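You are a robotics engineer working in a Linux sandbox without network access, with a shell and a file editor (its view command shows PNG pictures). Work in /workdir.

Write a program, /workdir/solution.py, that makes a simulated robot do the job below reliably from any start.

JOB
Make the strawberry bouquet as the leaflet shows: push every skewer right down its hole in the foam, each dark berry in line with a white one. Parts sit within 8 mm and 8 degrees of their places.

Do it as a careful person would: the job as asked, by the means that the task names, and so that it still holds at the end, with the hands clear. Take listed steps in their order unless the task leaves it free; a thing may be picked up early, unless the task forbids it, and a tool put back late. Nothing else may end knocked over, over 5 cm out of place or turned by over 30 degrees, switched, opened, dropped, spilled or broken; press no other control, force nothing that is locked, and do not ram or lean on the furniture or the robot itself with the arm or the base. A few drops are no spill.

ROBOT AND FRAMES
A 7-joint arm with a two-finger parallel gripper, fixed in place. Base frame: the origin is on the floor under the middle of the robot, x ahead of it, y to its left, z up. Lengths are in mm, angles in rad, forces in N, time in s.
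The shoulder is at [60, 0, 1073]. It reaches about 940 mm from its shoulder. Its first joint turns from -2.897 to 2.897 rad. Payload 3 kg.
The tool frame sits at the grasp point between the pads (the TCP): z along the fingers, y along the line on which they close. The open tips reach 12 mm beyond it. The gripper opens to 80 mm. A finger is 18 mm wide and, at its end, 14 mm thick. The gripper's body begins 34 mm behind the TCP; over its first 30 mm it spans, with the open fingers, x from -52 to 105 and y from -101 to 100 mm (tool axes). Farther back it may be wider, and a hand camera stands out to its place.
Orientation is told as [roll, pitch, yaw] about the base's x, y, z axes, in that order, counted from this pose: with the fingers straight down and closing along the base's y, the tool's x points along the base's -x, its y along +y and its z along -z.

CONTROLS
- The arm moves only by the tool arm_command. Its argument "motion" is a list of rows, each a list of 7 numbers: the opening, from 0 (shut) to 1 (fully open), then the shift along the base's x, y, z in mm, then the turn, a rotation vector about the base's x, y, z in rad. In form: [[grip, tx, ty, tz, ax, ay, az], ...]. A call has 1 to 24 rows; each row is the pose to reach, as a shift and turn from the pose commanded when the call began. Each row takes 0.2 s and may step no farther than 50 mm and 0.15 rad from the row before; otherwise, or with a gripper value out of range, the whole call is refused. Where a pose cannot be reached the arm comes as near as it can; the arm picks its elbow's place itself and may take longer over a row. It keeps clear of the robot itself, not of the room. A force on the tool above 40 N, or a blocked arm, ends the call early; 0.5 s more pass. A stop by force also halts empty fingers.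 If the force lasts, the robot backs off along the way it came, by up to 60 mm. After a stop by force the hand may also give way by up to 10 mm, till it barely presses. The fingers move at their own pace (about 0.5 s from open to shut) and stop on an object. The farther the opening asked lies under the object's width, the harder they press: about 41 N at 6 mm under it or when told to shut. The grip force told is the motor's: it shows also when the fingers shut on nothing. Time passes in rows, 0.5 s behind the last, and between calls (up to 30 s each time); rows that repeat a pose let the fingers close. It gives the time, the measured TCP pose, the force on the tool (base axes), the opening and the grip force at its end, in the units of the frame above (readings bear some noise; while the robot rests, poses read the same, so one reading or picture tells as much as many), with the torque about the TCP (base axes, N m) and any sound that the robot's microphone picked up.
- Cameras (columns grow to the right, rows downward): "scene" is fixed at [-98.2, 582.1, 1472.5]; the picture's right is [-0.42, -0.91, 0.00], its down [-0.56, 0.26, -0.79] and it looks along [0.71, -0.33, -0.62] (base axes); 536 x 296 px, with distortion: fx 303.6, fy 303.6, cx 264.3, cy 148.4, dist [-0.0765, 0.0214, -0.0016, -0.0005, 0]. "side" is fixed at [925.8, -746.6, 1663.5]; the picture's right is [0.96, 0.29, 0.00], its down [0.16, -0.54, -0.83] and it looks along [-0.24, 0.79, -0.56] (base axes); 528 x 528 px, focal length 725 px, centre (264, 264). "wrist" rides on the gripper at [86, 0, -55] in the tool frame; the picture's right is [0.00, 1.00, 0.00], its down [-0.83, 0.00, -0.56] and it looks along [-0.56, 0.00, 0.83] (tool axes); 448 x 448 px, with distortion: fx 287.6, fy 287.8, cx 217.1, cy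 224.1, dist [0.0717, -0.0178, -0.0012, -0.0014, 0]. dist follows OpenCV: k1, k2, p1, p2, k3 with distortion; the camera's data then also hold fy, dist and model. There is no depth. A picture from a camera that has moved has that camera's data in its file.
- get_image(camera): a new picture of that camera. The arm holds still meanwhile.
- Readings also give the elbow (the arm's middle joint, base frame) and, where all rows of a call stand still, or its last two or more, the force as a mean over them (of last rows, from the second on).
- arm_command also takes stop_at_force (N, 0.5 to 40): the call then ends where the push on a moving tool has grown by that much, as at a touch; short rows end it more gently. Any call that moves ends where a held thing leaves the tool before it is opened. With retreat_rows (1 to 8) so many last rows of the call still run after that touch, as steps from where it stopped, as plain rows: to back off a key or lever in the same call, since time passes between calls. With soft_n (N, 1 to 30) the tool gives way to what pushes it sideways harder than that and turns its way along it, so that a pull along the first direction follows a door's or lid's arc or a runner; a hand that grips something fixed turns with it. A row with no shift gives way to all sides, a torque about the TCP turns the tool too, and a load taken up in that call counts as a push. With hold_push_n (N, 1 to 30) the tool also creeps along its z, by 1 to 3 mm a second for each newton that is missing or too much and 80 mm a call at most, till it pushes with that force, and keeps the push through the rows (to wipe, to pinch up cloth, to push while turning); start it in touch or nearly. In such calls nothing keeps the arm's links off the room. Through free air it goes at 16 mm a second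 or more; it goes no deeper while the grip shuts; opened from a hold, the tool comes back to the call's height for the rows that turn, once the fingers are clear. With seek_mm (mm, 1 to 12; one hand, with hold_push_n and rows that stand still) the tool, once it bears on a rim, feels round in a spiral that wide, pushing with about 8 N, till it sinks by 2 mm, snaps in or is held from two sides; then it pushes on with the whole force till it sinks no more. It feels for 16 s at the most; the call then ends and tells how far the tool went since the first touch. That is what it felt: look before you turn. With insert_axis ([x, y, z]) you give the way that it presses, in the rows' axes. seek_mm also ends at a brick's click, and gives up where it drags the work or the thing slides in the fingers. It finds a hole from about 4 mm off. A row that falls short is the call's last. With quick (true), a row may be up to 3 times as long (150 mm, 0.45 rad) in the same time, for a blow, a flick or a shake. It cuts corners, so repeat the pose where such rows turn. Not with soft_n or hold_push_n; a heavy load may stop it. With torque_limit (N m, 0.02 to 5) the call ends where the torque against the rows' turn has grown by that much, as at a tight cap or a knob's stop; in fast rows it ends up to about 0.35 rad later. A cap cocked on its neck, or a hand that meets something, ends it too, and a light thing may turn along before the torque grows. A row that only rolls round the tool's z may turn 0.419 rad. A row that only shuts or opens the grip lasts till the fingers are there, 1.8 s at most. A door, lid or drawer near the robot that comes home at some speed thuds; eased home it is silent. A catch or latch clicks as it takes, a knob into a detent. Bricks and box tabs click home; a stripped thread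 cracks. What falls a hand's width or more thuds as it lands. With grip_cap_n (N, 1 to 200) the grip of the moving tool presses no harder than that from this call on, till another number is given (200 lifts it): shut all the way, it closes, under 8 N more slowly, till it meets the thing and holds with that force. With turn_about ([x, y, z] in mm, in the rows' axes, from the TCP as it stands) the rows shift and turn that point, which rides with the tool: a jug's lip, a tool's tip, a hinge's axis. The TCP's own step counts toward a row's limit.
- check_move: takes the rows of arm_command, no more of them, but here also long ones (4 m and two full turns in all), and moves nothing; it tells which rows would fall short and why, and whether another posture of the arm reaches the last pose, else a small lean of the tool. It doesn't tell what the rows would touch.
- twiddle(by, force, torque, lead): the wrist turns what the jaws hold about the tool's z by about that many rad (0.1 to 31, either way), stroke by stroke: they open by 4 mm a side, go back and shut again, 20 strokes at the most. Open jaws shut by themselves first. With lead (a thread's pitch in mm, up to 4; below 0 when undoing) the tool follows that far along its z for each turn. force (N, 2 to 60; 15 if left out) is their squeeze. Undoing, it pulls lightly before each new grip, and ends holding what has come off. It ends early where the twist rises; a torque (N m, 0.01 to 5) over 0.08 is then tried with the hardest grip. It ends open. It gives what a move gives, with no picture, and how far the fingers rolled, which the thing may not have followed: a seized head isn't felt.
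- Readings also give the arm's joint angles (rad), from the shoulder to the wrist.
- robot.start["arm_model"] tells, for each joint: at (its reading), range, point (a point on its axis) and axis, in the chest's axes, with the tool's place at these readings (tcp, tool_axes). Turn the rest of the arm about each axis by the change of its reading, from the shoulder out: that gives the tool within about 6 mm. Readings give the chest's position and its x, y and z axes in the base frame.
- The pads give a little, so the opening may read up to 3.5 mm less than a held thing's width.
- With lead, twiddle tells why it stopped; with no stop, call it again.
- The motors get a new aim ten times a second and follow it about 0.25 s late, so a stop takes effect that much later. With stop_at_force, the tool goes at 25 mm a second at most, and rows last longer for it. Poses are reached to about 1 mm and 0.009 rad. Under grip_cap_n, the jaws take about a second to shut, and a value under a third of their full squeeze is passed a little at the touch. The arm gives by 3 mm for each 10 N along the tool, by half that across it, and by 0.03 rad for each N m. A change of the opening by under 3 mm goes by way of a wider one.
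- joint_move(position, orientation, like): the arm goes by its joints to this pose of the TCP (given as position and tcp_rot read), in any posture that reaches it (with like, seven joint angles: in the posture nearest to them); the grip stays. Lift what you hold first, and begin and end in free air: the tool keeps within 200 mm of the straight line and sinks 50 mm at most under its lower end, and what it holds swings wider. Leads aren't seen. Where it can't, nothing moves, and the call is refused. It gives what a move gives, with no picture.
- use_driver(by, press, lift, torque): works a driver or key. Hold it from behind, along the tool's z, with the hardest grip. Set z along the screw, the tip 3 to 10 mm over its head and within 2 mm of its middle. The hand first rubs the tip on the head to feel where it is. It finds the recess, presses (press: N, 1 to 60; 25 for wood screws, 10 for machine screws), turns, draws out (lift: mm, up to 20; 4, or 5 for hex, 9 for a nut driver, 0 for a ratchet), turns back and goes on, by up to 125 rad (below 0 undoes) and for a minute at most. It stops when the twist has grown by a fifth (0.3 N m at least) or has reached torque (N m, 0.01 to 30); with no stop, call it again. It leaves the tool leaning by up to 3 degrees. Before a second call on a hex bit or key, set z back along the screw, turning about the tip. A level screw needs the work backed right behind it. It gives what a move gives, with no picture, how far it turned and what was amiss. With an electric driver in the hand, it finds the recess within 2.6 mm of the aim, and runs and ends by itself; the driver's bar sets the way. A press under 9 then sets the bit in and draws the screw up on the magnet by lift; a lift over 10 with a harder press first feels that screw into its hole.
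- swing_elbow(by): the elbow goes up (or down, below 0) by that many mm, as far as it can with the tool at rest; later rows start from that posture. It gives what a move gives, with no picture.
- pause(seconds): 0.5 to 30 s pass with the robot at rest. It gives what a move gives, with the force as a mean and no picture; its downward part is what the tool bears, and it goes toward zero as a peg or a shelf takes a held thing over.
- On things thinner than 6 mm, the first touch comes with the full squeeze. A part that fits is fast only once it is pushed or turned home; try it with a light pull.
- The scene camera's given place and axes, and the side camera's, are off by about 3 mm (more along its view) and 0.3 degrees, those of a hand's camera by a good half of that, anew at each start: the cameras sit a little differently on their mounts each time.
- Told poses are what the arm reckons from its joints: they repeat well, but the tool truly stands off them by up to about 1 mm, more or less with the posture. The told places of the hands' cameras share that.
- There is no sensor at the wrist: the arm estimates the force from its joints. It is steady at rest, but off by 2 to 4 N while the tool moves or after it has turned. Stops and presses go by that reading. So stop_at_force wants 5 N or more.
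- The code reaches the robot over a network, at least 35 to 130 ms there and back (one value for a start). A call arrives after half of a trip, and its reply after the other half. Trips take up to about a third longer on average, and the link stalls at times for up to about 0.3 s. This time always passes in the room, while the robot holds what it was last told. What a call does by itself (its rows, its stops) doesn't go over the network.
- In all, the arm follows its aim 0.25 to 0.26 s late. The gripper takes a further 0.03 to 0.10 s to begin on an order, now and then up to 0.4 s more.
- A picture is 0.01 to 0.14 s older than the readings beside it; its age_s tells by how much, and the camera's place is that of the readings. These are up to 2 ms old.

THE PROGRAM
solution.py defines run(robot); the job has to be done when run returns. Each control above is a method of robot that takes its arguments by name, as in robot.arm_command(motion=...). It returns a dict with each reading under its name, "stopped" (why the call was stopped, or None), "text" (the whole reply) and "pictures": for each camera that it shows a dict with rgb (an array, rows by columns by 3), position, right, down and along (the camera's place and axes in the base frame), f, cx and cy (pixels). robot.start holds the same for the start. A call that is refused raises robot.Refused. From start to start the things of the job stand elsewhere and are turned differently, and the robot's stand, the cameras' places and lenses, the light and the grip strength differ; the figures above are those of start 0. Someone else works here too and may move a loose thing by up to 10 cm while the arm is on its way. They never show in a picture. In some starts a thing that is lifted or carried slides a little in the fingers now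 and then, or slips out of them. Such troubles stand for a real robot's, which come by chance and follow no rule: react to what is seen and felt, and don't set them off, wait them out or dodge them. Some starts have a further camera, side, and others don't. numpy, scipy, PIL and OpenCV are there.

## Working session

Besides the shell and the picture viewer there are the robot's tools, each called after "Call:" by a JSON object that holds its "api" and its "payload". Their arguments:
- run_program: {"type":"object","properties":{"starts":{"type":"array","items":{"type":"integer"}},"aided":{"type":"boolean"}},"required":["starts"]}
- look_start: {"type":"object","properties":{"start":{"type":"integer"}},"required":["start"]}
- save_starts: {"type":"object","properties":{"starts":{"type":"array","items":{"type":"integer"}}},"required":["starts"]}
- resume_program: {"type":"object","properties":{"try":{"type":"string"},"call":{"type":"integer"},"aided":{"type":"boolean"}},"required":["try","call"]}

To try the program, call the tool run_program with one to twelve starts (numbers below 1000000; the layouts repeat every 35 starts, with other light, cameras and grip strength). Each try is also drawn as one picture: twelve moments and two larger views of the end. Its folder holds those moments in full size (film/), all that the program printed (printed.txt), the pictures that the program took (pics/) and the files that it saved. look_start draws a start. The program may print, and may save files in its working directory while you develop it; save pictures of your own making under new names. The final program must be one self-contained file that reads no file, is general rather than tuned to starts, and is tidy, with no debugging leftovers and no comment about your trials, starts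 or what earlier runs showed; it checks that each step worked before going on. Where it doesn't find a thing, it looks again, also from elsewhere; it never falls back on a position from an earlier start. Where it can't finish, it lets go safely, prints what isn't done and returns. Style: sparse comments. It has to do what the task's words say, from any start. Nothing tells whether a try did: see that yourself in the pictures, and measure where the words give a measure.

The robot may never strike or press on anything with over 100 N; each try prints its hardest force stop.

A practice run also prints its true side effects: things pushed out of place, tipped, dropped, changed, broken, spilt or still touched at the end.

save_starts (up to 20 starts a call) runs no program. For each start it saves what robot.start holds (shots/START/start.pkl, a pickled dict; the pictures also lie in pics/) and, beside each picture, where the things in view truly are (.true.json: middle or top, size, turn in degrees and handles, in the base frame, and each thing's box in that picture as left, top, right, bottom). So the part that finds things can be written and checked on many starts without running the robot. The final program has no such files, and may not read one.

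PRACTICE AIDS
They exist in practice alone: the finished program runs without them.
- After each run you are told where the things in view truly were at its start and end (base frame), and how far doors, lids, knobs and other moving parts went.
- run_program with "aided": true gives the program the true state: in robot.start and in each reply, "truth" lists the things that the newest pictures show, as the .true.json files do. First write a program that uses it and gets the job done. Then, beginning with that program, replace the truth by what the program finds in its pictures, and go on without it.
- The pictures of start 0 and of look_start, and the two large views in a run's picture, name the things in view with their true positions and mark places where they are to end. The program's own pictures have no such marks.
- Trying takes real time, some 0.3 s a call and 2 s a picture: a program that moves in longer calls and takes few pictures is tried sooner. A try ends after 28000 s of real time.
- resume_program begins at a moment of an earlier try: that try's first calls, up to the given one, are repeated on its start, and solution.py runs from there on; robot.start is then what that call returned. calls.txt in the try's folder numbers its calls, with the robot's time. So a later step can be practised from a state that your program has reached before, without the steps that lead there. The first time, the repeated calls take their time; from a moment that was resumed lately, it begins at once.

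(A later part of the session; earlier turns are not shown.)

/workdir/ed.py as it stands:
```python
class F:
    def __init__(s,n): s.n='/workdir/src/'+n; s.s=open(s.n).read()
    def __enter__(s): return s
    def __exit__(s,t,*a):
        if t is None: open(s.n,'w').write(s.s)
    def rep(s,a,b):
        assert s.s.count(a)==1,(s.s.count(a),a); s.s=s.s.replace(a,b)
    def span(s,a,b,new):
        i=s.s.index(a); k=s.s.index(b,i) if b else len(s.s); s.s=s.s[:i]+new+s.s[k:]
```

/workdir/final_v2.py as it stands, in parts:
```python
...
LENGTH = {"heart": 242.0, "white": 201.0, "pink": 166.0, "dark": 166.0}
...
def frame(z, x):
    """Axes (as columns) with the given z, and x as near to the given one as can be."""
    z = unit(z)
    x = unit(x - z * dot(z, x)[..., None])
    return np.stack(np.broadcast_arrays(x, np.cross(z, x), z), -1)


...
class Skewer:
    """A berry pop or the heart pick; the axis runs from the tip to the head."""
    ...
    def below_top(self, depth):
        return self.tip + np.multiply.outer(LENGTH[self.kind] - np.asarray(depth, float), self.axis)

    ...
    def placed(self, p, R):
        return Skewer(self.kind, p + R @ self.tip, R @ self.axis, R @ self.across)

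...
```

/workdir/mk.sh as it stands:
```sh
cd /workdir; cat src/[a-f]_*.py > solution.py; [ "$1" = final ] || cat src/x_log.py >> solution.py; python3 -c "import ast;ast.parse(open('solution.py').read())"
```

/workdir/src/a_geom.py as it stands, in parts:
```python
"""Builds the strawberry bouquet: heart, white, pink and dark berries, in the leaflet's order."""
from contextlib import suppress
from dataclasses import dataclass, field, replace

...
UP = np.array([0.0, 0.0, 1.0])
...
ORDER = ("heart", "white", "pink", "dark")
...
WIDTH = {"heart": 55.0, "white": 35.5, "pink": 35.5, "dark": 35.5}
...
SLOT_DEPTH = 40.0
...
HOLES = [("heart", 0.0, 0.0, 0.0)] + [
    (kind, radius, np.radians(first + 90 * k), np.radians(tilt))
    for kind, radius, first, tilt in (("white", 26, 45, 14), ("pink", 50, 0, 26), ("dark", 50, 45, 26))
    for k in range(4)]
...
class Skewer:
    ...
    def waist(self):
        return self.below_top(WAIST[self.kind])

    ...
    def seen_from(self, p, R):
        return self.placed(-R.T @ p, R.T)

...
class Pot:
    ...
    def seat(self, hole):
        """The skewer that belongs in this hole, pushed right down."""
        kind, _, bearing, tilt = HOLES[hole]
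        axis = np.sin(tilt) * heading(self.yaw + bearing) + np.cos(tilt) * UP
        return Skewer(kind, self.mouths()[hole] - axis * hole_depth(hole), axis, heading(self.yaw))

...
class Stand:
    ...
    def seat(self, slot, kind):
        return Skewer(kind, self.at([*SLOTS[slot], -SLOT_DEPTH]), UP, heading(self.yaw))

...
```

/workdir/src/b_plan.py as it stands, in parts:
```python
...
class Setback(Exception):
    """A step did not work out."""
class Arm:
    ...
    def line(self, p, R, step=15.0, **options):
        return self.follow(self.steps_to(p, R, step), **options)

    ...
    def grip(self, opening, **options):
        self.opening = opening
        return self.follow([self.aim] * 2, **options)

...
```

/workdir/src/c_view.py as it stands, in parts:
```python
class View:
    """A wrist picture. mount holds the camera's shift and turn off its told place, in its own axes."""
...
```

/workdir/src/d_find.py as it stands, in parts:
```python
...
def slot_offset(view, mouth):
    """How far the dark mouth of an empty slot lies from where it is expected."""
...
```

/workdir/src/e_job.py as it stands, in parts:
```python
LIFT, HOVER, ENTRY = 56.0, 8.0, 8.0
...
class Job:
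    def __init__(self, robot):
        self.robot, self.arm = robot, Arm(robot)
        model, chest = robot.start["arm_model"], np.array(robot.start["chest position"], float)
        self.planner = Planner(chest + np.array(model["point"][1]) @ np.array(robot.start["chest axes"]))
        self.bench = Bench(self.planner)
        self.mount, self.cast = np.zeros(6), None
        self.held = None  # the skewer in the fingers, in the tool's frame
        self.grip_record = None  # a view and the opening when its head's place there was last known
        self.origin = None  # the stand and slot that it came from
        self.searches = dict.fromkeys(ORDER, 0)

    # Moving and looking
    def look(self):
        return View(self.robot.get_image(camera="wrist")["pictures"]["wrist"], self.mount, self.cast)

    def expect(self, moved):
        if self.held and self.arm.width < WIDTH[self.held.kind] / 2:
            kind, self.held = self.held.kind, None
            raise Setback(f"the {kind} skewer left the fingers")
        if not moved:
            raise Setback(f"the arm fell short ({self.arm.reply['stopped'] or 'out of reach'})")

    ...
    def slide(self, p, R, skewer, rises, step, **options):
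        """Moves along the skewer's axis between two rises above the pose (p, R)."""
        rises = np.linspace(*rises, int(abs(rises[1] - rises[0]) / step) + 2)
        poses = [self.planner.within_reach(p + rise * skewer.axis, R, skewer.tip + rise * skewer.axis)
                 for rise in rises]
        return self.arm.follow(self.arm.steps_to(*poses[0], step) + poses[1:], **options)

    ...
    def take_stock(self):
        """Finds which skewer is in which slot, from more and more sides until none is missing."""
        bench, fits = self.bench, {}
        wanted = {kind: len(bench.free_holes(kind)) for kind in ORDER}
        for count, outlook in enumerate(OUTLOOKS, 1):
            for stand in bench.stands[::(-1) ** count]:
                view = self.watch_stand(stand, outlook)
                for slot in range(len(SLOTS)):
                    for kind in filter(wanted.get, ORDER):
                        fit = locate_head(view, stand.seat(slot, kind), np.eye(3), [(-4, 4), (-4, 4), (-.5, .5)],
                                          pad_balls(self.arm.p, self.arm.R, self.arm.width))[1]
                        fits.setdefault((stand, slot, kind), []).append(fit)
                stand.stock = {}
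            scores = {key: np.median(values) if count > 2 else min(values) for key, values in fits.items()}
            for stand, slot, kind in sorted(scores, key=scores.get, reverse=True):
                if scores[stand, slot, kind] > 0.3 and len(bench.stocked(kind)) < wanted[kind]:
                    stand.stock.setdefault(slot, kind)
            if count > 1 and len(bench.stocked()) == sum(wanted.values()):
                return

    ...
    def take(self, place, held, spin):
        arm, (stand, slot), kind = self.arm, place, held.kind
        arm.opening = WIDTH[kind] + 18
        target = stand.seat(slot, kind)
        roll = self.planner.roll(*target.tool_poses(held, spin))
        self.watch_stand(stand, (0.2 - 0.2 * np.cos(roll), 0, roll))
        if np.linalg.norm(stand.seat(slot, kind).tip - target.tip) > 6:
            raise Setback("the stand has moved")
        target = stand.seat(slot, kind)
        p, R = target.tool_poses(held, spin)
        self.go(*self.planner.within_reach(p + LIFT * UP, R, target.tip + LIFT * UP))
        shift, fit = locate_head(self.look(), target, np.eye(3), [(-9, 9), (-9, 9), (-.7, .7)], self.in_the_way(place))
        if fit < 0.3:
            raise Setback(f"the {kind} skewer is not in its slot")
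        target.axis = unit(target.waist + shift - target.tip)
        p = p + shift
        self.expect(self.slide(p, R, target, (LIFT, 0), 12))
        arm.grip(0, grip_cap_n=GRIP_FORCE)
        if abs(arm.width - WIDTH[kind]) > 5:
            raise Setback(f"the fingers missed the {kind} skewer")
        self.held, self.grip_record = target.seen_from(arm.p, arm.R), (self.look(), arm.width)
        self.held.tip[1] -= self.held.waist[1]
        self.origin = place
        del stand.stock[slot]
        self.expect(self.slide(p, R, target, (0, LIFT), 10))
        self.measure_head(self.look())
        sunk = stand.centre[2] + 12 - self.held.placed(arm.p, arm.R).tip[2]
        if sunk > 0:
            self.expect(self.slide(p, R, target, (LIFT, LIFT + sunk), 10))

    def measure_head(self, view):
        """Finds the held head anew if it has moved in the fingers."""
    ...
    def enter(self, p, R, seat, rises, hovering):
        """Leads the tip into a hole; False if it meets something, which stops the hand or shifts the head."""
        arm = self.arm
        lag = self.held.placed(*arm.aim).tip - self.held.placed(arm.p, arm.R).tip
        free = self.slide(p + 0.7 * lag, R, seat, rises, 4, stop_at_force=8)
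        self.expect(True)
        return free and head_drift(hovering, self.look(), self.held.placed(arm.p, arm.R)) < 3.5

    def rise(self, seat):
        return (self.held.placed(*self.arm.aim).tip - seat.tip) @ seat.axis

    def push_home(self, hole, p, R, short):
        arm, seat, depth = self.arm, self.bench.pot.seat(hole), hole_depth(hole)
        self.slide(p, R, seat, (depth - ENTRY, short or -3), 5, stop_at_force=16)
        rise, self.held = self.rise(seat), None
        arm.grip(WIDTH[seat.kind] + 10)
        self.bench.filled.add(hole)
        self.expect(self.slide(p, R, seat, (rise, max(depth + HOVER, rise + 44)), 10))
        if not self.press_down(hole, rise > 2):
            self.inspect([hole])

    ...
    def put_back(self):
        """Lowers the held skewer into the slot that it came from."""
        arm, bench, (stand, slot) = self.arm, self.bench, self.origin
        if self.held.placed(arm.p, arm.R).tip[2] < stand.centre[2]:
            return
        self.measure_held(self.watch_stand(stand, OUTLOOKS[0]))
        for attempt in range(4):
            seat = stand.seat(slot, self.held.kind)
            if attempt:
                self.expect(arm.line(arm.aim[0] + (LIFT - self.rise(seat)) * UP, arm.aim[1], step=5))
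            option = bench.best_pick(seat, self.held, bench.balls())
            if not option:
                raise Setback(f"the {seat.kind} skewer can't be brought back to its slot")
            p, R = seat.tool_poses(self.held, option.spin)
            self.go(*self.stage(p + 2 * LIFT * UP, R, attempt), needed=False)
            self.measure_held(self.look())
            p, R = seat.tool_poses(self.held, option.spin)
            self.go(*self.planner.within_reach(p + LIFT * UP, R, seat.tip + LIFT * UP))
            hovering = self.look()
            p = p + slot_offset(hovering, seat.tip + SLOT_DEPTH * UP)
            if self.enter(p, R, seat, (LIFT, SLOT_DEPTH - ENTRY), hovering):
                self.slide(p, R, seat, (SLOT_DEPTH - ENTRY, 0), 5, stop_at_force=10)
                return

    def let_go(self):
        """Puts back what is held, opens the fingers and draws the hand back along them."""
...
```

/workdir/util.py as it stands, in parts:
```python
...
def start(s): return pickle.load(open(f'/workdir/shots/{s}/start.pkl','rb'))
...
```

```bash
cd /workdir && cat > slides.py <<'E'
import sys,glob,pickle,numpy as np
from final_v2 import *
np.set_printoptions(precision=0,suppress=True,linewidth=200)
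tot=0
for f in sorted(sum([glob.glob(f'runs/{int(a):03d}_*/log.pkl') for a in sys.argv[1:]],[])):
    L=pickle.load(open(f,'rb')); seqs=[]
    for i,e in enumerate(L):
        if e.get('held') and not L[i-1].get('held'): seqs.append([L[i-1]])
        if e.get('held'): seqs[-1].append(e)
    for s in seqs:
        if not s[0]['truth']: continue
        tot+=1
        k=Skewer(**s[1]['held']); w=k.placed(s[1]['p'],s[1]['R']); c=w.below_top(LENGTH[k.kind]/2)
        F=frame(k.axis,np.array([0,1.,0]))
        def loc(e):
            w=Skewer(**(e['held'] or s[1]['held'])).placed(e['p'],e['R']); c=w.below_top(LENGTH[k.kind]/2)
            t=min(e['truth'][1:],key=lambda t:np.linalg.norm(t['centre']-c)); return (np.array(t['centre'])-e['p'])@e['R']@F
        X=np.array([loc(e) for e in s]); X-=X[0]; W=[e['width'] for e in s]
        if np.abs(X).max()>4 or np.abs(X[:,2]).max()>2 or np.ptp(W)>0.7:
            print(f.split('/')[1],k.kind,s[0]['n'],' '.join(f"{e['tag'].split('<')[-2 if 'insert' in e['tag'] else -1][:5]}:{x}w{w}" for e,x,w in list(zip(s,X,W))[1:4]),'last',X[-1],W[-1],'w0',W[0])
print(tot)
E
python3 slides.py 11 13 14; grep -h "left the tool" runs/01[134]_*/log.txt | sed 's/ q \[.*\]//' | cut -c1-130
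```

```text
011_start2 heart 51 take:[ 0. -0. -0.]w53.9 watch:[ 0. -0. -1.]w53.9 look:[0. 0. 0.]w53.9 last [ 7. -0. -1.] 53.8 w0 53.9
011_start2 dark 280 take:[-0.  0.  0.]w35.0 watch:[-1.  1. -0.]w35.0 look:[-3. -2.  0.]w34.6 last [-4. -5.  1.] 34.6 w0 35.0
011_start2 dark 343 take:[ 1.  1. -0.]w34.9 watch:[ 1. -2. -0.]w34.8 look:[ 2. -6. -1.]w34.7 last [ 2. -7. -0.] 34.7 w0 34.9
011_start3 heart 58 take:[ 1.  0. -1.]w54.0 watch:[ 6. -0. -1.]w53.6 look:[ 7. -0. -2.]w53.6 last [ 6. -0. -2.] 53.6 w0 54.0
011_start3 white 79 take:[ 0.  0. -0.]w35.1 watch:[ 4. -1. -1.]w34.8 look:[ 4. -0. -1.]w34.8 last [ 4. -0. -1.] 34.8 w0 35.1
011_start3 pink 266 take:[-1. -1.  0.]w35.1 watch:[ 0. -0.  0.]w35.1 look:[4. 0. 0.]w34.4 last [ 3. -0. -0.] 34.4 w0 35.1
011_start5 heart 44 take:[ 0. -0. -1.]w54.0 watch:[ 5. -7. -2.]w53.8 look:[ 6. -8. -1.]w53.8 last [ 6. -9. -1.] 53.8 w0 54.0
011_start7 heart 51 take:[1. 0. 0.]w53.9 watch:[ 7. -1. -1.]w53.9 look:[ 7. -1.  0.]w53.9 last [ 7. -2. -1.] 53.9 w0 53.9
011_start7 pink 206 take:[-1. -0.  0.]w34.8 watch:[-1. -0.  0.]w34.8 look:[-1. -5.  0.]w34.8 last [-1. -6.  0.] 34.8 w0 34.8
011_start9 white 66 take:[-0. -0. -1.]w35.4 watch:[5. 1. 0.]w35.4 look:[ 5.  1. -0.]w35.4 last [ 4.  0. -0.] 35.4 w0 35.4
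013_start13 white 73 take:[ 1.  0. -0.]w34.9 watch:[ 0. -0. -1.]w34.9 look:[ 1.  0. -2.]w34.9 last [ 1.  0. -1.] 34.9 w0 34.9
013_start14 white 55 take:[  1.   2. -57.]w12.7 last [  1.   2. -57.] 12.7 w0 35.0
013_start16 heart 33 take:[-0.  0.  0.]w53.9 watch:[ 5. -1. -1.]w53.9 look:[ 6. -0. -1.]w53.9 last [ 6.  0. -1.] 53.9 w0 53.9
013_start16 dark 247 take:[-0. -0. -0.]w35.5 watch:[-0.  0.  0.]w35.5 look:[-3.  1.  0.]w35.4 last [-5.  1.  0.] 35.1 w0 35.5
013_start20 white 54 take:[ 0.  0. -0.]w35.0 watch:[ 5. -3. -1.]w34.5 look:[ 5. -4. -1.]w34.5 last [ 5. -4. -1.] 34.5 w0 35.0
013_start20 white 98 take:[ 1.  1. -0.]w35.4 watch:[ 0. -0. -0.]w35.4 look:[ 1. -0. -1.]w35.4 last [ 3.  0. -2.] 35.4 w0 35.4
013_start20 pink 215 take:[-0. -0. -0.]w35.0 watch:[-1. -1.  0.]w34.7 look:[-4.  2. -1.]w34.5 last [-4.  1. -2.] 34.5 w0 35.0
013_start20 dark 267 take:[  0.   1. -19.]w31.7 watch:[ -1.  -0. -22.]w30.6 look:[  0.  -0. -23.]w30.6 last [ -1.  -0. -23.] 30.6 w0 35.2
014_start26 dark 275 take:[0. 0. 0.]w35.6 watch:[ 3.  1. -0.]w35.6 look:[ 4.  3. -0.]w35.2 last [ 4.  3. -1.] 35.2 w0 35.6
014_start29 white 93 take:[0. 0. 0.]w34.8 watch:[-4. -1. -0.]w34.5 look:[-4. -2. -1.]w34.5 last [-4. -1. -1.] 34.5 w0 34.8
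014_start31 dark 246 take:[ 0.  0. -0.]w35.0 watch:[ 3. -2.  0.]w34.6 look:[ 5. -4.  0.]w34.6 last [ 3. -5.  0.] 34.6 w0 35.0
403
141.0 !! 87 arm_command slide<take [423.4, 495.6, 963.4] F [-0.2, -0.8, 1.6] w 5.0 stopped in row 7: the held thing left the tool;
201.1 !! 128 arm_command slide<take [729.0, 153.5, 966.9] F [0.9, -2.3, 1.2] w 4.0 stopped in row 7: the held thing left the tool;
185.3 !! 121 arm_command slide<take [510.3, 512.6, 965.6] F [-1.6, -2.3, 0.5] w 2.6 stopped in row 7: the held thing left the tool
225.4 !! 143 arm_command slide<take [493.3, 443.4, 964.0] F [-1.2, 0.3, -1.9] w 11.5 stopped in row 7: the held thing left the too
226.6 !! 159 arm_command slide<take [444.1, 359.4, 929.7] F [-0.8, -2.0, 2.1] w 0.0 stopped in row 7: the held thing left the tool
378.6 !! 259 arm_command slide<take [753.2, 56.7, 931.8] F [-1.2, -0.7, 2.5] w 0.0 stopped in row 7: the held thing left the tool;
91.9 !! 58 arm_command go<look_at<watch_pot<insert [698.2, 93.1, 968.2] F [-1.3, 1.1, -0.8] w 0.0 stopped in row 1: the held thing
413.8 !! 277 arm_command slide<take [685.8, 13.1, 933.0] F [1.9, -0.3, 1.2] w 0.0 stopped in row 7: the held thing left the tool; 
87.4 !! 56 arm_command slide<take [669.4, 106.7, 967.9] F [-0.7, 0.2, -1.8] w 4.9 stopped in row 7: the held thing left the tool; 
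277.9 !! 189 arm_command slide<take [507.0, 431.5, 934.2] F [-1.2, 1.7, -3.9] w 4.2 stopped in row 7: the held thing left the tool
104.1 !! 74 arm_command slide<take [788.2, 299.9, 965.4] F [-1.2, -0.8, -1.2] w 0.0 stopped in row 7: the held thing left the tool
159.3 !! 115 arm_command slide<take [445.7, 464.1, 968.5] F [-0.9, 1.3, -1.6] w 0.0 stopped in row 7: the held thing left the tool
```

```bash
cd /workdir && cat > solution.py <<'E'
import numpy as np
def run(robot):
    o = robot.start
    def show(o, T):
        t = min(T[1:], key=lambda t: np.linalg.norm(np.subtract(t["centre"], o["position"]) * [1, 1, .3]))
        print(o["t"], o["position"], "w", o["gripper_width"], "ff", o["finger_force"], "F", o["wrist_force"], t["centre"], t["tilt"])
    show(o, robot.get_image(camera="wrist")["truth"])
    o = robot.pause(seconds=2)
    show(o, robot.get_image(camera="wrist")["truth"])
E
```

```text
(no output)
```

Call:
{"api": "resume_program", "payload": {"try": "016_start525013", "call": 98, "aided": true}}

```text
start 525013: the program ran to its end; ended at 142 s after 3 calls; force stops 0; side effects: bq white is still touched; picture: runs/021_start525013/film.png
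truly, at the start (base frame, mm): weighted tin planter pot middle [663.0, 317.0, 799.0], turned -27.0 degrees; heart pick middle [854.0, 45.0, 857.0], turned -36.0 degrees; pearl berry pop middle [409.0, 537.0, 837.0], turned -54.0 degrees; pearl berry pop middle [498.0, 416.0, 837.0], turned -54.0 degrees; pearl berry pop middle [787.0, 145.0, 837.0], turned -36.0 degrees; pearl berry pop middle [907.0, 56.0, 837.0], turned -36.0 degrees; pink berry pop middle [345.0, 490.0, 819.0], turned -54.0 degrees; dark berry pop middle [799.0, 36.0, 819.0], turned -36.0 degrees; pink berry pop middle [389.0, 430.0, 819.0], turned -54.0 degrees; dark berry pop middle [739.0, 81.0, 819.0], turned -36.0 degrees; pink berry pop middle [433.0, 369.0, 819.0], turned -54.0 degrees; dark berry pop middle [454.0, 477.0, 819.0], turned -54.0 degrees; pink berry pop middle [860.0, -9.0, 819.0], turned -36.0 degrees; dark berry pop middle [847.0, 100.0, 819.0], turned -36.0 degrees
truly, at the end (base frame, mm): weighted tin planter pot middle [663.0, 317.0, 799.0], turned -27.0 degrees; heart pick middle [666.0, 318.0, 933.0], turned -26.0 degrees; pearl berry pop middle [409.0, 537.0, 837.0], turned -54.0 degrees; pearl berry pop middle [702.0, 330.0, 909.0], turned -87.0 degrees; pearl berry pop middle [787.0, 144.0, 893.0], turned -36.0 degrees; pearl berry pop middle [676.0, 278.0, 909.0], turned 5.0 degrees; pink berry pop middle [345.0, 490.0, 819.0], turned -54.0 degrees; dark berry pop middle [799.0, 36.0, 819.0], turned -36.0 degrees; pink berry pop middle [389.0, 430.0, 819.0], turned -54.0 degrees; dark berry pop middle [739.0, 81.0, 819.0], turned -36.0 degrees; pink berry pop middle [433.0, 369.0, 819.0], turned -54.0 degrees; dark berry pop middle [454.0, 477.0, 819.0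], turned -54.0 degrees; pink berry pop middle [860.0, -9.0, 819.0], turned -36.0 degrees; dark berry pop middle [847.0, 100.0, 819.0], turned -36.0 degrees; drying stand middle [823.0, 69.0, 753.0], turned -36.0 degrees; bouquet leaflet middle [851.0, 486.0, 863.0], turned -44.0 degrees
truly, parts that move: pink treat box lid flap turns from 90 (shut) to 0 (open) degrees: 0 at the start, 0 to 0 on the way, 0 at the end
139.7 [787.4, 144.0, 967.2] w 35.1 ff 16.0 F [0.8, 1.1, -0.3] [787.0, 144.0, 892.0] 1
142.4 [787.4, 144.1, 967.7] w 35.1 ff 15.7 F [0.5, 1.2, -0.1] [787.0, 144.0, 893.0] 1
```

Call:
{"api": "resume_program", "payload": {"try": "020_start115525", "call": 117, "aided": true}}

```text
start 115525: the program ran to its end; ended at 171 s after 3 calls; force stops 0; side effects: bq white is still touched; picture: runs/022_start115525/film.png
truly, at the start (base frame, mm): weighted tin planter pot middle [608.0, 261.0, 799.0], turned -73.0 degrees; heart pick middle [747.0, 18.0, 857.0], turned -56.0 degrees; pearl berry pop middle [496.0, 600.0, 837.0], turned -50.0 degrees; pearl berry pop middle [593.0, 485.0, 837.0], turned -50.0 degrees; pearl berry pop middle [716.0, 134.0, 837.0], turned -56.0 degrees; pearl berry pop middle [801.0, 10.0, 837.0], turned -56.0 degrees; pink berry pop middle [435.0, 548.0, 819.0], turned -50.0 degrees; dark berry pop middle [693.0, 27.0, 819.0], turned -56.0 degrees; pink berry pop middle [483.0, 491.0, 819.0], turned -50.0 degrees; dark berry pop middle [650.0, 89.0, 819.0], turned -56.0 degrees; pink berry pop middle [532.0, 433.0, 819.0], turned -50.0 degrees; dark berry pop middle [545.0, 542.0, 819.0], turned -50.0 degrees; pink berry pop middle [735.0, -35.0, 819.0], turned -56.0 degrees; dark berry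 pop middle [759.0, 72.0, 819.0], turned -56.0 degrees
truly, at the end (base frame, mm): weighted tin planter pot middle [608.0, 261.0, 799.0], turned -73.0 degrees; heart pick middle [609.0, 260.0, 933.0], turned -73.0 degrees; pearl berry pop middle [496.0, 599.0, 876.0], turned -44.0 degrees; pearl berry pop middle [644.0, 241.0, 909.0], turned -115.0 degrees; pearl berry pop middle [571.0, 280.0, 909.0], turned -76.0 degrees; pearl berry pop middle [589.0, 225.0, 909.0], turned -3.0 degrees; pink berry pop middle [435.0, 548.0, 819.0], turned -50.0 degrees; dark berry pop middle [693.0, 27.0, 819.0], turned -56.0 degrees; pink berry pop middle [483.0, 491.0, 819.0], turned -50.0 degrees; dark berry pop middle [650.0, 89.0, 819.0], turned -56.0 degrees; pink berry pop middle [532.0, 433.0, 819.0], turned -50.0 degrees; dark berry pop middle [545.0, 542.0, 819.0], turned -50.0 degrees; pink berry pop middle [735.0, -35.0, 819.0], turned -56.0 degrees; dark berry pop middle [759.0, 72.0, 819.0], turned -56.0 degrees; drying stand middle [514.0, 517.0, 753.0], turned -50.0 degrees; bouquet leaflet middle [789.0, 539.0, 863.0], turned -41.0 degrees
truly, parts that move: light switch rocker turns from -7 (shut) to 7 (open) degrees: 7 at the start, 7 to 7 on the way, 7 at the end; pink treat box lid flap turns from 90 (shut) to 0 (open) degrees: 0 at the start, 0 to 0 on the way, 0 at the end
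168.0 [495.8, 598.7, 968.2] w 31.6 ff 16.1 F [-2.5, 3.5, -1.2] [496.0, 599.0, 876.0] 1
170.8 [495.8, 598.8, 968.2] w 31.6 ff 16.5 F [-2.8, 3.7, -1.2] [496.0, 599.0, 876.0] 1
```

Call:
{"api": "resume_program", "payload": {"try": "020_start910034", "call": 304, "aided": true}}

```text
start 910034: the program ran to its end; ended at 462 s after 3 calls; force stops 0; side effects: bq brown is still touched; picture: runs/023_start910034/film.png
truly, at the start (base frame, mm): weighted tin planter pot middle [661.0, 289.0, 799.0], turned -60.0 degrees; heart pick middle [841.0, 55.0, 857.0], turned -22.0 degrees; pearl berry pop middle [504.0, 585.0, 837.0], turned -50.0 degrees; pearl berry pop middle [601.0, 471.0, 837.0], turned -50.0 degrees; pearl berry pop middle [751.0, 134.0, 837.0], turned -22.0 degrees; pearl berry pop middle [890.0, 79.0, 837.0], turned -22.0 degrees; pink berry pop middle [443.0, 533.0, 819.0], turned -50.0 degrees; dark berry pop middle [791.0, 32.0, 819.0], turned -22.0 degrees; pink berry pop middle [492.0, 476.0, 819.0], turned -50.0 degrees; dark berry pop middle [721.0, 61.0, 819.0], turned -22.0 degrees; pink berry pop middle [540.0, 419.0, 819.0], turned -50.0 degrees; dark berry pop middle [553.0, 528.0, 819.0], turned -50.0 degrees; pink berry pop middle [860.0, 4.0, 819.0], turned -22.0 degrees; dark berry pop middle [821.0, 107.0, 819.0], turned -22.0 degrees; drying stand middle [523.0, 503.0, 753.0], turned -50.0 degrees
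truly, at the end (base frame, mm): weighted tin planter pot middle [663.0, 291.0, 799.0], turned -61.0 degrees; heart pick middle [664.0, 294.0, 933.0], turned -61.0 degrees; pearl berry pop middle [675.0, 330.0, 909.0], turned -89.0 degrees; pearl berry pop middle [624.0, 303.0, 909.0], turned -84.0 degrees; pearl berry pop middle [703.0, 280.0, 909.0], turned -33.0 degrees; pearl berry pop middle [652.0, 252.0, 909.0], turned 18.0 degrees; pink berry pop middle [631.0, 349.0, 886.0], turned -62.0 degrees; dark berry pop middle [791.0, 32.0, 858.0], turned -23.0 degrees; pink berry pop middle [720.0, 323.0, 886.0], turned -151.0 degrees; dark berry pop middle [600.0, 310.0, 886.0], turned 122.0 degrees; pink berry pop middle [695.0, 233.0, 886.0], turned -50.0 degrees; dark berry pop middle [726.0, 273.0, 886.0], turned -116.0 degrees; pink berry pop middle [605.0, 260.0, 886.0], turned -125.0 degrees; dark berry pop middle [682.0, 354.0, 886.0], turned -25.0 degrees; drying stand middle [805.0, 70.0, 753.0], turned -22.0 degrees; pink treat box lid flap middle [998.0, -121.0, 731.0], turned to 0.0 degrees (shut 90.0, open 0.0)
truly, parts that move: light switch rocker turns from -7 (shut) to 7 (open) degrees: 7 at the start, 7 to 7 on the way, 7 at the end; pink treat box lid flap turns from 90 (shut) to 0 (open) degrees: 0 at the start, 0 to 0 on the way, 0 at the end
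459.5 [791.7, 31.6, 934.3] w 31.8 ff 17.5 F [-0.2, 0.1, -2.1] [791.0, 32.0, 858.0] 1
462.3 [791.8, 31.7, 934.2] w 31.8 ff 17.4 F [0.2, -0.2, -2.3] [791.0, 32.0, 858.0] 1
```

```bash
cd /workdir && cp -r src src_bak4 && python3 - <<'E'
from ed import F
with F('a_geom.py') as f:
    f.rep("from contextlib import suppress\n","from collections import Counter\nfrom contextlib import suppress\n")
with F('e_job.py') as f:
    f.rep("""        self.searches = dict.fromkeys(ORDER, 0)
""","""        self.searches = Counter()  # for each kind, how often one was sought in vain
        self.doubt = Counter()  # for each slot, how much speaks against a skewer in it
""")
    f.rep("fits.setdefault((stand, slot, kind), []).append(fit)","fits.setdefault((stand, slot, kind), []).append(fit - self.doubt[stand, slot])")
    f.rep("""        if fit < 0.3:
            raise Setback(f"the {kind} skewer is not in its slot")""","""        if fit < 0.3:
            self.doubt[place] += 0.15
            raise Setback(f"the {kind} skewer is not in its slot")""")
    f.rep("""        if abs(arm.width - WIDTH[kind]) > 5:
""","""        if abs(arm.width - WIDTH[kind]) > 5:
            self.doubt[place] += 0.15
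""")
    f.rep("""        self.measure_head(self.look())
        sunk = stand.centre[2] + 12 - self.held.placed(arm.p, arm.R).tip[2]
        if sunk > 0:
            self.expect(self.slide(p, R, target, (LIFT, LIFT + sunk), 10))
""","""        self.check_hold(p, R, target)

    def check_hold(self, p, R, seat):
        \"\"\"Sets a skewer that was grasped at (p, R) down again if it has slid toward the fingertips in the lift.\"\"\"
        lifted = self.look()
        self.measure_head(lifted)
        slid, narrowed = LIFT - self.rise(seat), self.grip_record[1] - self.arm.width
        if slid > 6 or narrowed > 1.5:
            self.set_down(p + slid * seat.axis, R, seat, lifted)
            raise Setback(f"the {seat.kind} skewer slid in the fingers")

    def set_down(self, p, R, seat, hovering):
        \"\"\"Lowers the held skewer into the slot under it; if its tip doesn't go in, it is raised and stays held.\"\"\"
        if self.enter(p, R, seat, (self.rise(seat), SLOT_DEPTH - ENTRY), hovering):
            self.slide(p, R, seat, (SLOT_DEPTH - ENTRY, 0), 5, stop_at_force=10)
            self.held = None
        else:
            self.expect(self.slide(p, R, seat, (self.rise(seat), LIFT), 5))
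""")
    f.rep("""        self.bench.filled.add(hole)
""","""        self.bench.filled.add(hole)
        self.doubt[self.origin] = 1
""")
    f.rep("""            if attempt:
                self.expect(arm.line(arm.aim[0] + (LIFT - self.rise(seat)) * UP, arm.aim[1], step=5))
""","")
    f.rep("""            p = p + slot_offset(hovering, seat.tip + SLOT_DEPTH * UP)
            if self.enter(p, R, seat, (LIFT, SLOT_DEPTH - ENTRY), hovering):
                self.slide(p, R, seat, (SLOT_DEPTH - ENTRY, 0), 5, stop_at_force=10)
                return
""","""            self.set_down(p + slot_offset(hovering, seat.tip + SLOT_DEPTH * UP), R, seat, hovering)
            if not self.held:
                return
""")
E
sh mk.sh final; cp solution.py final_v3.py; awk 'length>120' solution.py
cat > src/x_resume.py <<'E'


import json
from PIL import Image
def run(robot):
    np.set_printoptions(precision=1, suppress=True)
    o = robot.start
    white = o["position"][0] < 600
    d, n, kind, pot, stands, at = (("020_start115525", 139, "white", (608, 261, -73), [(514, 516.5, -50), (725.5, 49.5, -56)], (496, 600)) if white else
                                   ("020_start910034", 345, "dark", (663, 291, -61), [(805.5, 69.5, -22), (522.5, 502.5, -50)], (791, 32)))
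    robot.start.setdefault("arm_model", dict(point=[0, [60, 0, 0]]))
    j = Job(robot); b = j.bench; arm = j.arm; arm.opening = 0
    b.pot = Pot(np.array([*pot[:2], 858.]), np.radians(pot[2]))
    b.stands = [Stand(np.array([x, y, 776.]), np.radians(a)) for x, y, a in stands]
    T = robot.get_image(camera="scene")["truth"]
    b.filled = {h for h in range(13) if any(np.linalg.norm(b.pot.seat(h).below_top(LENGTH[HOLES[h][0]] / 2) - t["centre"]) < 8 for t in T)}
    st = b.stands[0]; slot = min(range(8), key=lambda i: np.linalg.norm(st.seat(i, kind).tip[:2] - at))
    target = st.seat(slot, kind); p, R = arm.p - LIFT * UP, arm.R
    pic = json.load(open(f"/workdir/runs/{d}/pics/{n}_wrist.json")); pic["rgb"] = np.array(Image.open(f"/workdir/runs/{d}/pics/{n}_wrist.png").convert("RGB"))
    j.held = target.seen_from(p, R); j.held.tip[1] -= j.held.waist[1]; j.grip_record = (View(pic, j.mount), 35.1); j.origin = (st, slot)
    hd = head_drift
    def spy(*a):
        r = hd(*a); print("drift", r, "w", arm.width, arm.reply["wrist_force"], "rise", j.rise(target)); return r
    globals()["head_drift"] = spy
    try: j.check_hold(p, R, target)
    except Setback as e:
        print(e, j.held, arm.p, arm.width, arm.reply["stopped"]); j.let_go()
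E
cat src/x_resume.py >> solution.py
```

```text
(no output)
```

Call:
{"api": "resume_program", "payload": {"try": "020_start115525", "call": 117, "aided": true}}

```text
start 115525: the program ran to its end; ended at 175 s after 7 calls; force stops 0; side effects: none; picture: runs/024_start115525/film.png
truly, at the start (base frame, mm): weighted tin planter pot middle [608.0, 261.0, 799.0], turned -73.0 degrees; heart pick middle [747.0, 18.0, 857.0], turned -56.0 degrees; pearl berry pop middle [496.0, 600.0, 837.0], turned -50.0 degrees; pearl berry pop middle [593.0, 485.0, 837.0], turned -50.0 degrees; pearl berry pop middle [716.0, 134.0, 837.0], turned -56.0 degrees; pearl berry pop middle [801.0, 10.0, 837.0], turned -56.0 degrees; pink berry pop middle [435.0, 548.0, 819.0], turned -50.0 degrees; dark berry pop middle [693.0, 27.0, 819.0], turned -56.0 degrees; pink berry pop middle [483.0, 491.0, 819.0], turned -50.0 degrees; dark berry pop middle [650.0, 89.0, 819.0], turned -56.0 degrees; pink berry pop middle [532.0, 433.0, 819.0], turned -50.0 degrees; dark berry pop middle [545.0, 542.0, 819.0], turned -50.0 degrees; pink berry pop middle [735.0, -35.0, 819.0], turned -56.0 degrees; dark berry pop middle [759.0, 72.0, 819.0], turned -56.0 degrees
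truly, at the end (base frame, mm): weighted tin planter pot middle [608.0, 261.0, 799.0], turned -73.0 degrees; heart pick middle [609.0, 260.0, 933.0], turned -73.0 degrees; pearl berry pop middle [497.0, 599.0, 837.0], turned -44.0 degrees; pearl berry pop middle [644.0, 241.0, 909.0], turned -115.0 degrees; pearl berry pop middle [571.0, 280.0, 909.0], turned -76.0 degrees; pearl berry pop middle [589.0, 225.0, 909.0], turned -3.0 degrees; pink berry pop middle [435.0, 548.0, 819.0], turned -50.0 degrees; dark berry pop middle [693.0, 27.0, 819.0], turned -56.0 degrees; pink berry pop middle [483.0, 491.0, 819.0], turned -50.0 degrees; dark berry pop middle [650.0, 89.0, 819.0], turned -56.0 degrees; pink berry pop middle [532.0, 433.0, 819.0], turned -50.0 degrees; dark berry pop middle [545.0, 542.0, 819.0], turned -50.0 degrees; pink berry pop middle [735.0, -35.0, 819.0], turned -56.0 degrees; dark berry pop middle [759.0, 72.0, 819.0], turned -56.0 degrees; drying stand middle [514.0, 517.0, 753.0], turned -50.0 degrees; bouquet leaflet middle [789.0, 539.0, 863.0], turned -41.0 degrees
drift inf w 31.6 [-2.5, 3.5, -1.2] rise 56.000000000000114
drift 0.0 w 31.6 [-0.3, 0.4, -1.0] rise 32.0
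the white skewer slid in the fingers None [495.9 598.9 929.7] 31.6 None
```

Call:
{"api": "resume_program", "payload": {"try": "020_start910034", "call": 304, "aided": true}}

```text
start 910034: the program ran to its end; ended at 467 s after 7 calls; force stops 0; side effects: none; picture: runs/025_start910034/film.png
truly, at the start (base frame, mm): weighted tin planter pot middle [661.0, 289.0, 799.0], turned -60.0 degrees; heart pick middle [841.0, 55.0, 857.0], turned -22.0 degrees; pearl berry pop middle [504.0, 585.0, 837.0], turned -50.0 degrees; pearl berry pop middle [601.0, 471.0, 837.0], turned -50.0 degrees; pearl berry pop middle [751.0, 134.0, 837.0], turned -22.0 degrees; pearl berry pop middle [890.0, 79.0, 837.0], turned -22.0 degrees; pink berry pop middle [443.0, 533.0, 819.0], turned -50.0 degrees; dark berry pop middle [791.0, 32.0, 819.0], turned -22.0 degrees; pink berry pop middle [492.0, 476.0, 819.0], turned -50.0 degrees; dark berry pop middle [721.0, 61.0, 819.0], turned -22.0 degrees; pink berry pop middle [540.0, 419.0, 819.0], turned -50.0 degrees; dark berry pop middle [553.0, 528.0, 819.0], turned -50.0 degrees; pink berry pop middle [860.0, 4.0, 819.0], turned -22.0 degrees; dark berry pop middle [821.0, 107.0, 819.0], turned -22.0 degrees; drying stand middle [523.0, 503.0, 753.0], turned -50.0 degrees
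truly, at the end (base frame, mm): weighted tin planter pot middle [663.0, 291.0, 799.0], turned -61.0 degrees; heart pick middle [664.0, 294.0, 933.0], turned -61.0 degrees; pearl berry pop middle [675.0, 330.0, 909.0], turned -89.0 degrees; pearl berry pop middle [624.0, 303.0, 909.0], turned -84.0 degrees; pearl berry pop middle [703.0, 280.0, 909.0], turned -33.0 degrees; pearl berry pop middle [652.0, 252.0, 909.0], turned 18.0 degrees; pink berry pop middle [631.0, 349.0, 886.0], turned -62.0 degrees; dark berry pop middle [789.0, 33.0, 819.0], turned -23.0 degrees; pink berry pop middle [720.0, 323.0, 886.0], turned -151.0 degrees; dark berry pop middle [600.0, 310.0, 886.0], turned 122.0 degrees; pink berry pop middle [695.0, 233.0, 886.0], turned -50.0 degrees; dark berry pop middle [726.0, 273.0, 886.0], turned -116.0 degrees; pink berry pop middle [605.0, 260.0, 886.0], turned -125.0 degrees; dark berry pop middle [682.0, 354.0, 886.0], turned -25.0 degrees; drying stand middle [805.0, 70.0, 753.0], turned -22.0 degrees; pink treat box lid flap middle [998.0, -121.0, 731.0], turned to 0.0 degrees (shut 90.0, open 0.0)
truly, parts that move: pink treat box lid flap turns from 90 (shut) to 0 (open) degrees: 0 at the start, 0 to 0 on the way, 0 at the end
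drift inf w 31.8 [-0.2, 0.1, -2.1] rise 56.0
drift 0.0 w 31.8 [-0.1, -0.5, -0.4] rise 32.0
the dark skewer slid in the fingers None [792.7  31.7 898.7] 31.8 None
```

```bash
cd /workdir && cat > src/x_slid.py <<'E'


_slide, _n = Job.slide, [0]
def slide(self, p, R, skewer, rises, step, **o):
    if self.held and tuple(rises) == (0, LIFT):
        _n[0] += 1
        if _n[0] % 2:
            d = (17, 8, 12, 21, 10, 15, 19)[(_n[0] // 2 + int(self.bench.pot.centre[0])) % 7]
            print("staged", skewer.kind, d, end=": ")
            self.arm.grip(WIDTH[skewer.kind] + 8); _slide(self, p, R, skewer, (0, d), step); self.arm.grip(0)
            rises = (d, LIFT)
    return _slide(self, p, R, skewer, rises, step, **o)
Job.slide = slide
E
cat final_v3.py src/x_slid.py src/x_log.py > solution.py
```

```text
(no output)
```

Call:
{"api": "run_program", "payload": {"starts": [115525,910034,0], "aided": true}}

```text
start 115525: the program ran to its end; ended at 912 s after 593 calls; force stops 0; side effects: none; picture: runs/026_start115525/film.png
truly, at the start (base frame, mm): weighted tin planter pot middle [608.0, 261.0, 799.0], turned -73.0 degrees; heart pick middle [747.0, 18.0, 857.0], turned -56.0 degrees; pearl berry pop middle [496.0, 600.0, 837.0], turned -50.0 degrees; pearl berry pop middle [593.0, 485.0, 837.0], turned -50.0 degrees; pearl berry pop middle [716.0, 134.0, 837.0], turned -56.0 degrees; pearl berry pop middle [801.0, 10.0, 837.0], turned -56.0 degrees; pink berry pop middle [435.0, 548.0, 819.0], turned -50.0 degrees; dark berry pop middle [693.0, 27.0, 819.0], turned -56.0 degrees; pink berry pop middle [483.0, 491.0, 819.0], turned -50.0 degrees; dark berry pop middle [650.0, 89.0, 819.0], turned -56.0 degrees; pink berry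 pop middle [532.0, 433.0, 819.0], turned -50.0 degrees; dark berry pop middle [545.0, 542.0, 819.0], turned -50.0 degrees; pink berry pop middle [735.0, -35.0, 819.0], turned -56.0 degrees; dark berry pop middle [759.0, 72.0, 819.0], turned -56.0 degrees
truly, at the end (base frame, mm): weighted tin planter pot middle [608.0, 261.0, 799.0], turned -73.0 degrees; heart pick middle [609.0, 262.0, 933.0], turned -73.0 degrees; pearl berry pop middle [627.0, 297.0, 909.0], turned -99.0 degrees; pearl berry pop middle [589.0, 225.0, 909.0], turned -42.0 degrees; pearl berry pop middle [572.0, 281.0, 909.0], turned 71.0 degrees; pearl berry pop middle [644.0, 242.0, 909.0], turned -73.0 degrees; pink berry pop middle [671.0, 280.0, 886.0], turned 38.0 degrees; dark berry pop middle [639.0, 319.0, 886.0], turned -49.0 degrees; pink berry pop middle [545.0, 242.0, 886.0], turned -116.0 degrees; dark berry pop middle [578.0, 203.0, 887.0], turned -47.0 degrees; pink berry pop middle [627.0, 198.0, 886.0], turned -41.0 degrees; dark berry pop middle [550.0, 292.0, 886.0], turned 23.0 degrees; pink berry pop middle [589.0, 324.0, 886.0], turned -45.0 degrees; dark berry pop middle [666.0, 230.0, 886.0], turned -126.0 degrees
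truly, parts that move: light switch rocker turns from -7 (shut) to 7 (open) degrees: 7 at the start, 7 to 7 on the way, 7 at the end; pink treat box lid flap turns from 90 (shut) to 0 (open) degrees: 0 at the start, 0 to 0 on the way, 0 at the end
staged heart 19: Setback: the heart skewer left the fingers.
staged white 17: Setback: the white skewer left the fingers.
staged white 8: staged white 12: Setback: the white skewer slid in the fingers.
staged pink 21: Setback: the pink skewer left the fingers.
staged pink 10: Setback: the pink skewer slid in the fingers.
staged pink 19: Setback: the pink skewer slid in the fingers.
staged pink 15: Setback: the pink skewer slid in the fingers.
staged dark 17: Setback: the dark skewer slid in the fingers.
staged dark 8: Setback: the dark skewer slid in the fingers.
staged dark 12: Setback: the dark skewer slid in the fingers.
staged dark 21: Setback: the dark skewer left the fingers.
The bouquet is finished.

start 910034: the program ran to its end; ended at 929 s after 619 calls; force stops 0; side effects: none; picture: runs/026_start910034/film.png
truly, at the start (base frame, mm): weighted tin planter pot middle [661.0, 289.0, 799.0], turned -60.0 degrees; heart pick middle [841.0, 55.0, 857.0], turned -22.0 degrees; pearl berry pop middle [504.0, 585.0, 837.0], turned -50.0 degrees; pearl berry pop middle [601.0, 471.0, 837.0], turned -50.0 degrees; pearl berry pop middle [751.0, 134.0, 837.0], turned -22.0 degrees; pearl berry pop middle [890.0, 79.0, 837.0], turned -22.0 degrees; pink berry pop middle [443.0, 533.0, 819.0], turned -50.0 degrees; dark berry pop middle [791.0, 32.0, 819.0], turned -22.0 degrees; pink berry pop middle [492.0, 476.0, 819.0], turned -50.0 degrees; dark berry pop middle [721.0, 61.0, 819.0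], turned -22.0 degrees; pink berry pop middle [540.0, 419.0, 819.0], turned -50.0 degrees; dark berry pop middle [553.0, 528.0, 819.0], turned -50.0 degrees; pink berry pop middle [860.0, 4.0, 819.0], turned -22.0 degrees; dark berry pop middle [821.0, 107.0, 819.0], turned -22.0 degrees; drying stand middle [523.0, 503.0, 753.0], turned -50.0 degrees
truly, at the end (base frame, mm): weighted tin planter pot middle [662.0, 289.0, 799.0], turned -61.0 degrees; heart pick middle [664.0, 290.0, 933.0], turned -59.0 degrees; pearl berry pop middle [673.0, 329.0, 909.0], turned -97.0 degrees; pearl berry pop middle [622.0, 300.0, 909.0], turned -83.0 degrees; pearl berry pop middle [701.0, 278.0, 909.0], turned -48.0 degrees; pearl berry pop middle [650.0, 250.0, 909.0], turned 8.0 degrees; pink berry pop middle [629.0, 347.0, 886.0], turned -61.0 degrees; dark berry pop middle [725.0, 272.0, 886.0], turned -30.0 degrees; pink berry pop middle [719.0, 321.0, 886.0], turned -153.0 degrees; dark berry pop middle [598.0, 307.0, 886.0], turned 103.0 degrees; pink berry pop middle [694.0, 232.0, 886.0], turned -67.0 degrees; dark berry pop middle [644.0, 226.0, 886.0], turned -90.0 degrees; pink berry pop middle [605.0, 257.0, 886.0], turned -119.0 degrees; dark berry pop middle [680.0, 353.0, 886.0], turned -13.0 degrees
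truly, parts that move: light switch rocker turns from -7 (shut) to 7 (open) degrees: 7 at the start, 7 to 7 on the way, 7 at the end; pink treat box lid flap turns from 90 (shut) to 0 (open) degrees: 0 at the start, 0 to 0 on the way, 0 at the end
staged heart 21: Setback: the heart skewer left the fingers.
staged white 10: Setback: the white skewer slid in the fingers.
staged white 15: Setback: the white skewer slid in the fingers.
staged white 19: Setback: the white skewer left the fingers.
staged white 17: Setback: the white skewer slid in the fingers.
staged pink 8: staged pink 12: Setback: the pink skewer slid in the fingers.
staged pink 21: Setback: the pink skewer left the fingers.
staged dark 10: Setback: the dark skewer slid in the fingers.
staged dark 15: Setback: the dark skewer slid in the fingers.
staged dark 19: Setback: the dark skewer slid in the fingers.
staged dark 17: Setback: the dark skewer slid in the fingers.
The bouquet is finished.

start 0: the program ran to its end; ended at 1189 s after 772 calls; force stops 0; side effects: none; picture: runs/026_start0/film.png
truly, at the start (base frame, mm): weighted tin planter pot middle [601.0, 327.0, 799.0], turned -66.0 degrees; heart pick middle [864.0, 87.0, 857.0], turned -76.0 degrees; pearl berry pop middle [400.0, 554.0, 837.0], turned -61.0 degrees; pearl berry pop middle [473.0, 423.0, 837.0], turned -61.0 degrees; pearl berry pop middle [876.0, 206.0, 837.0], turned -76.0 degrees; pearl berry pop middle [912.0, 61.0, 837.0], turned -76.0 degrees; pink berry pop middle [330.0, 516.0, 819.0], turned -61.0 degrees; dark berry pop middle [816.0, 114.0, 819.0], turned -76.0 degrees; pink berry pop middle [366.0, 450.0, 819.0], turned -61.0 degrees; dark berry pop middle [798.0, 187.0, 819.0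], turned -76.0 degrees; pink berry pop middle [403.0, 385.0, 819.0], turned -61.0 degrees; dark berry pop middle [436.0, 489.0, 819.0], turned -61.0 degrees; pink berry pop middle [834.0, 42.0, 819.0], turned -76.0 degrees; dark berry pop middle [894.0, 134.0, 819.0], turned -76.0 degrees
truly, at the end (base frame, mm): weighted tin planter pot middle [601.0, 327.0, 799.0], turned -66.0 degrees; heart pick middle [603.0, 329.0, 933.0], turned -66.0 degrees; pearl berry pop middle [615.0, 366.0, 909.0], turned -104.0 degrees; pearl berry pop middle [639.0, 313.0, 909.0], turned -102.0 degrees; pearl berry pop middle [585.0, 289.0, 909.0], turned 165.0 degrees; pearl berry pop middle [562.0, 342.0, 909.0], turned -110.0 degrees; pink berry pop middle [661.0, 354.0, 886.0], turned 43.0 degrees; dark berry pop middle [578.0, 266.0, 886.0], turned -38.0 degrees; pink berry pop middle [541.0, 301.0, 886.0], turned -112.0 degrees; dark berry pop middle [662.0, 304.0, 886.0], turned -167.0 degrees; pink berry pop middle [574.0, 388.0, 886.0], turned -43.0 degrees; dark berry pop middle [540.0, 351.0, 886.0], turned 9.0 degrees; pink berry pop middle [627.0, 267.0, 886.0], turned -35.0 degrees; dark berry pop middle [624.0, 389.0, 886.0], turned 10.0 degrees
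truly, parts that move: pink treat box lid flap turns from 90 (shut) to 0 (open) degrees: 0 at the start, 0 to 0 on the way, 0 at the end; light switch rocker turns from -7 (shut) to 7 (open) degrees: 7 at the start, 7 to 7 on the way, 7 at the end
staged heart 15: Setback: the heart skewer left the fingers.
Setback: the heart skewer is not in its slot.
Setback: no heart skewer is to be seen in the stands.
Setback: no heart skewer is to be seen in the stands.
staged white 19: Setback: the white skewer left the fingers.
staged white 17: Setback: the white skewer slid in the fingers.
staged white 8: Setback: the white skewer slid in the fingers.
Setback: the white skewer slid in the fingers.
staged white 12: Setback: the white skewer left the fingers.
staged white 21: Setback: the white skewer left the fingers.
staged pink 10: Setback: the pink skewer slid in the fingers.
staged pink 15: Setback: the pink skewer slid in the fingers.
staged pink 15: Setback: the pink skewer slid in the fingers.
staged pink 17: Setback: the pink skewer slid in the fingers.
staged dark 8: staged dark 12: Setback: the dark skewer slid in the fingers.
staged dark 21: Setback: the dark skewer left the fingers.
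The bouquet is finished.
```

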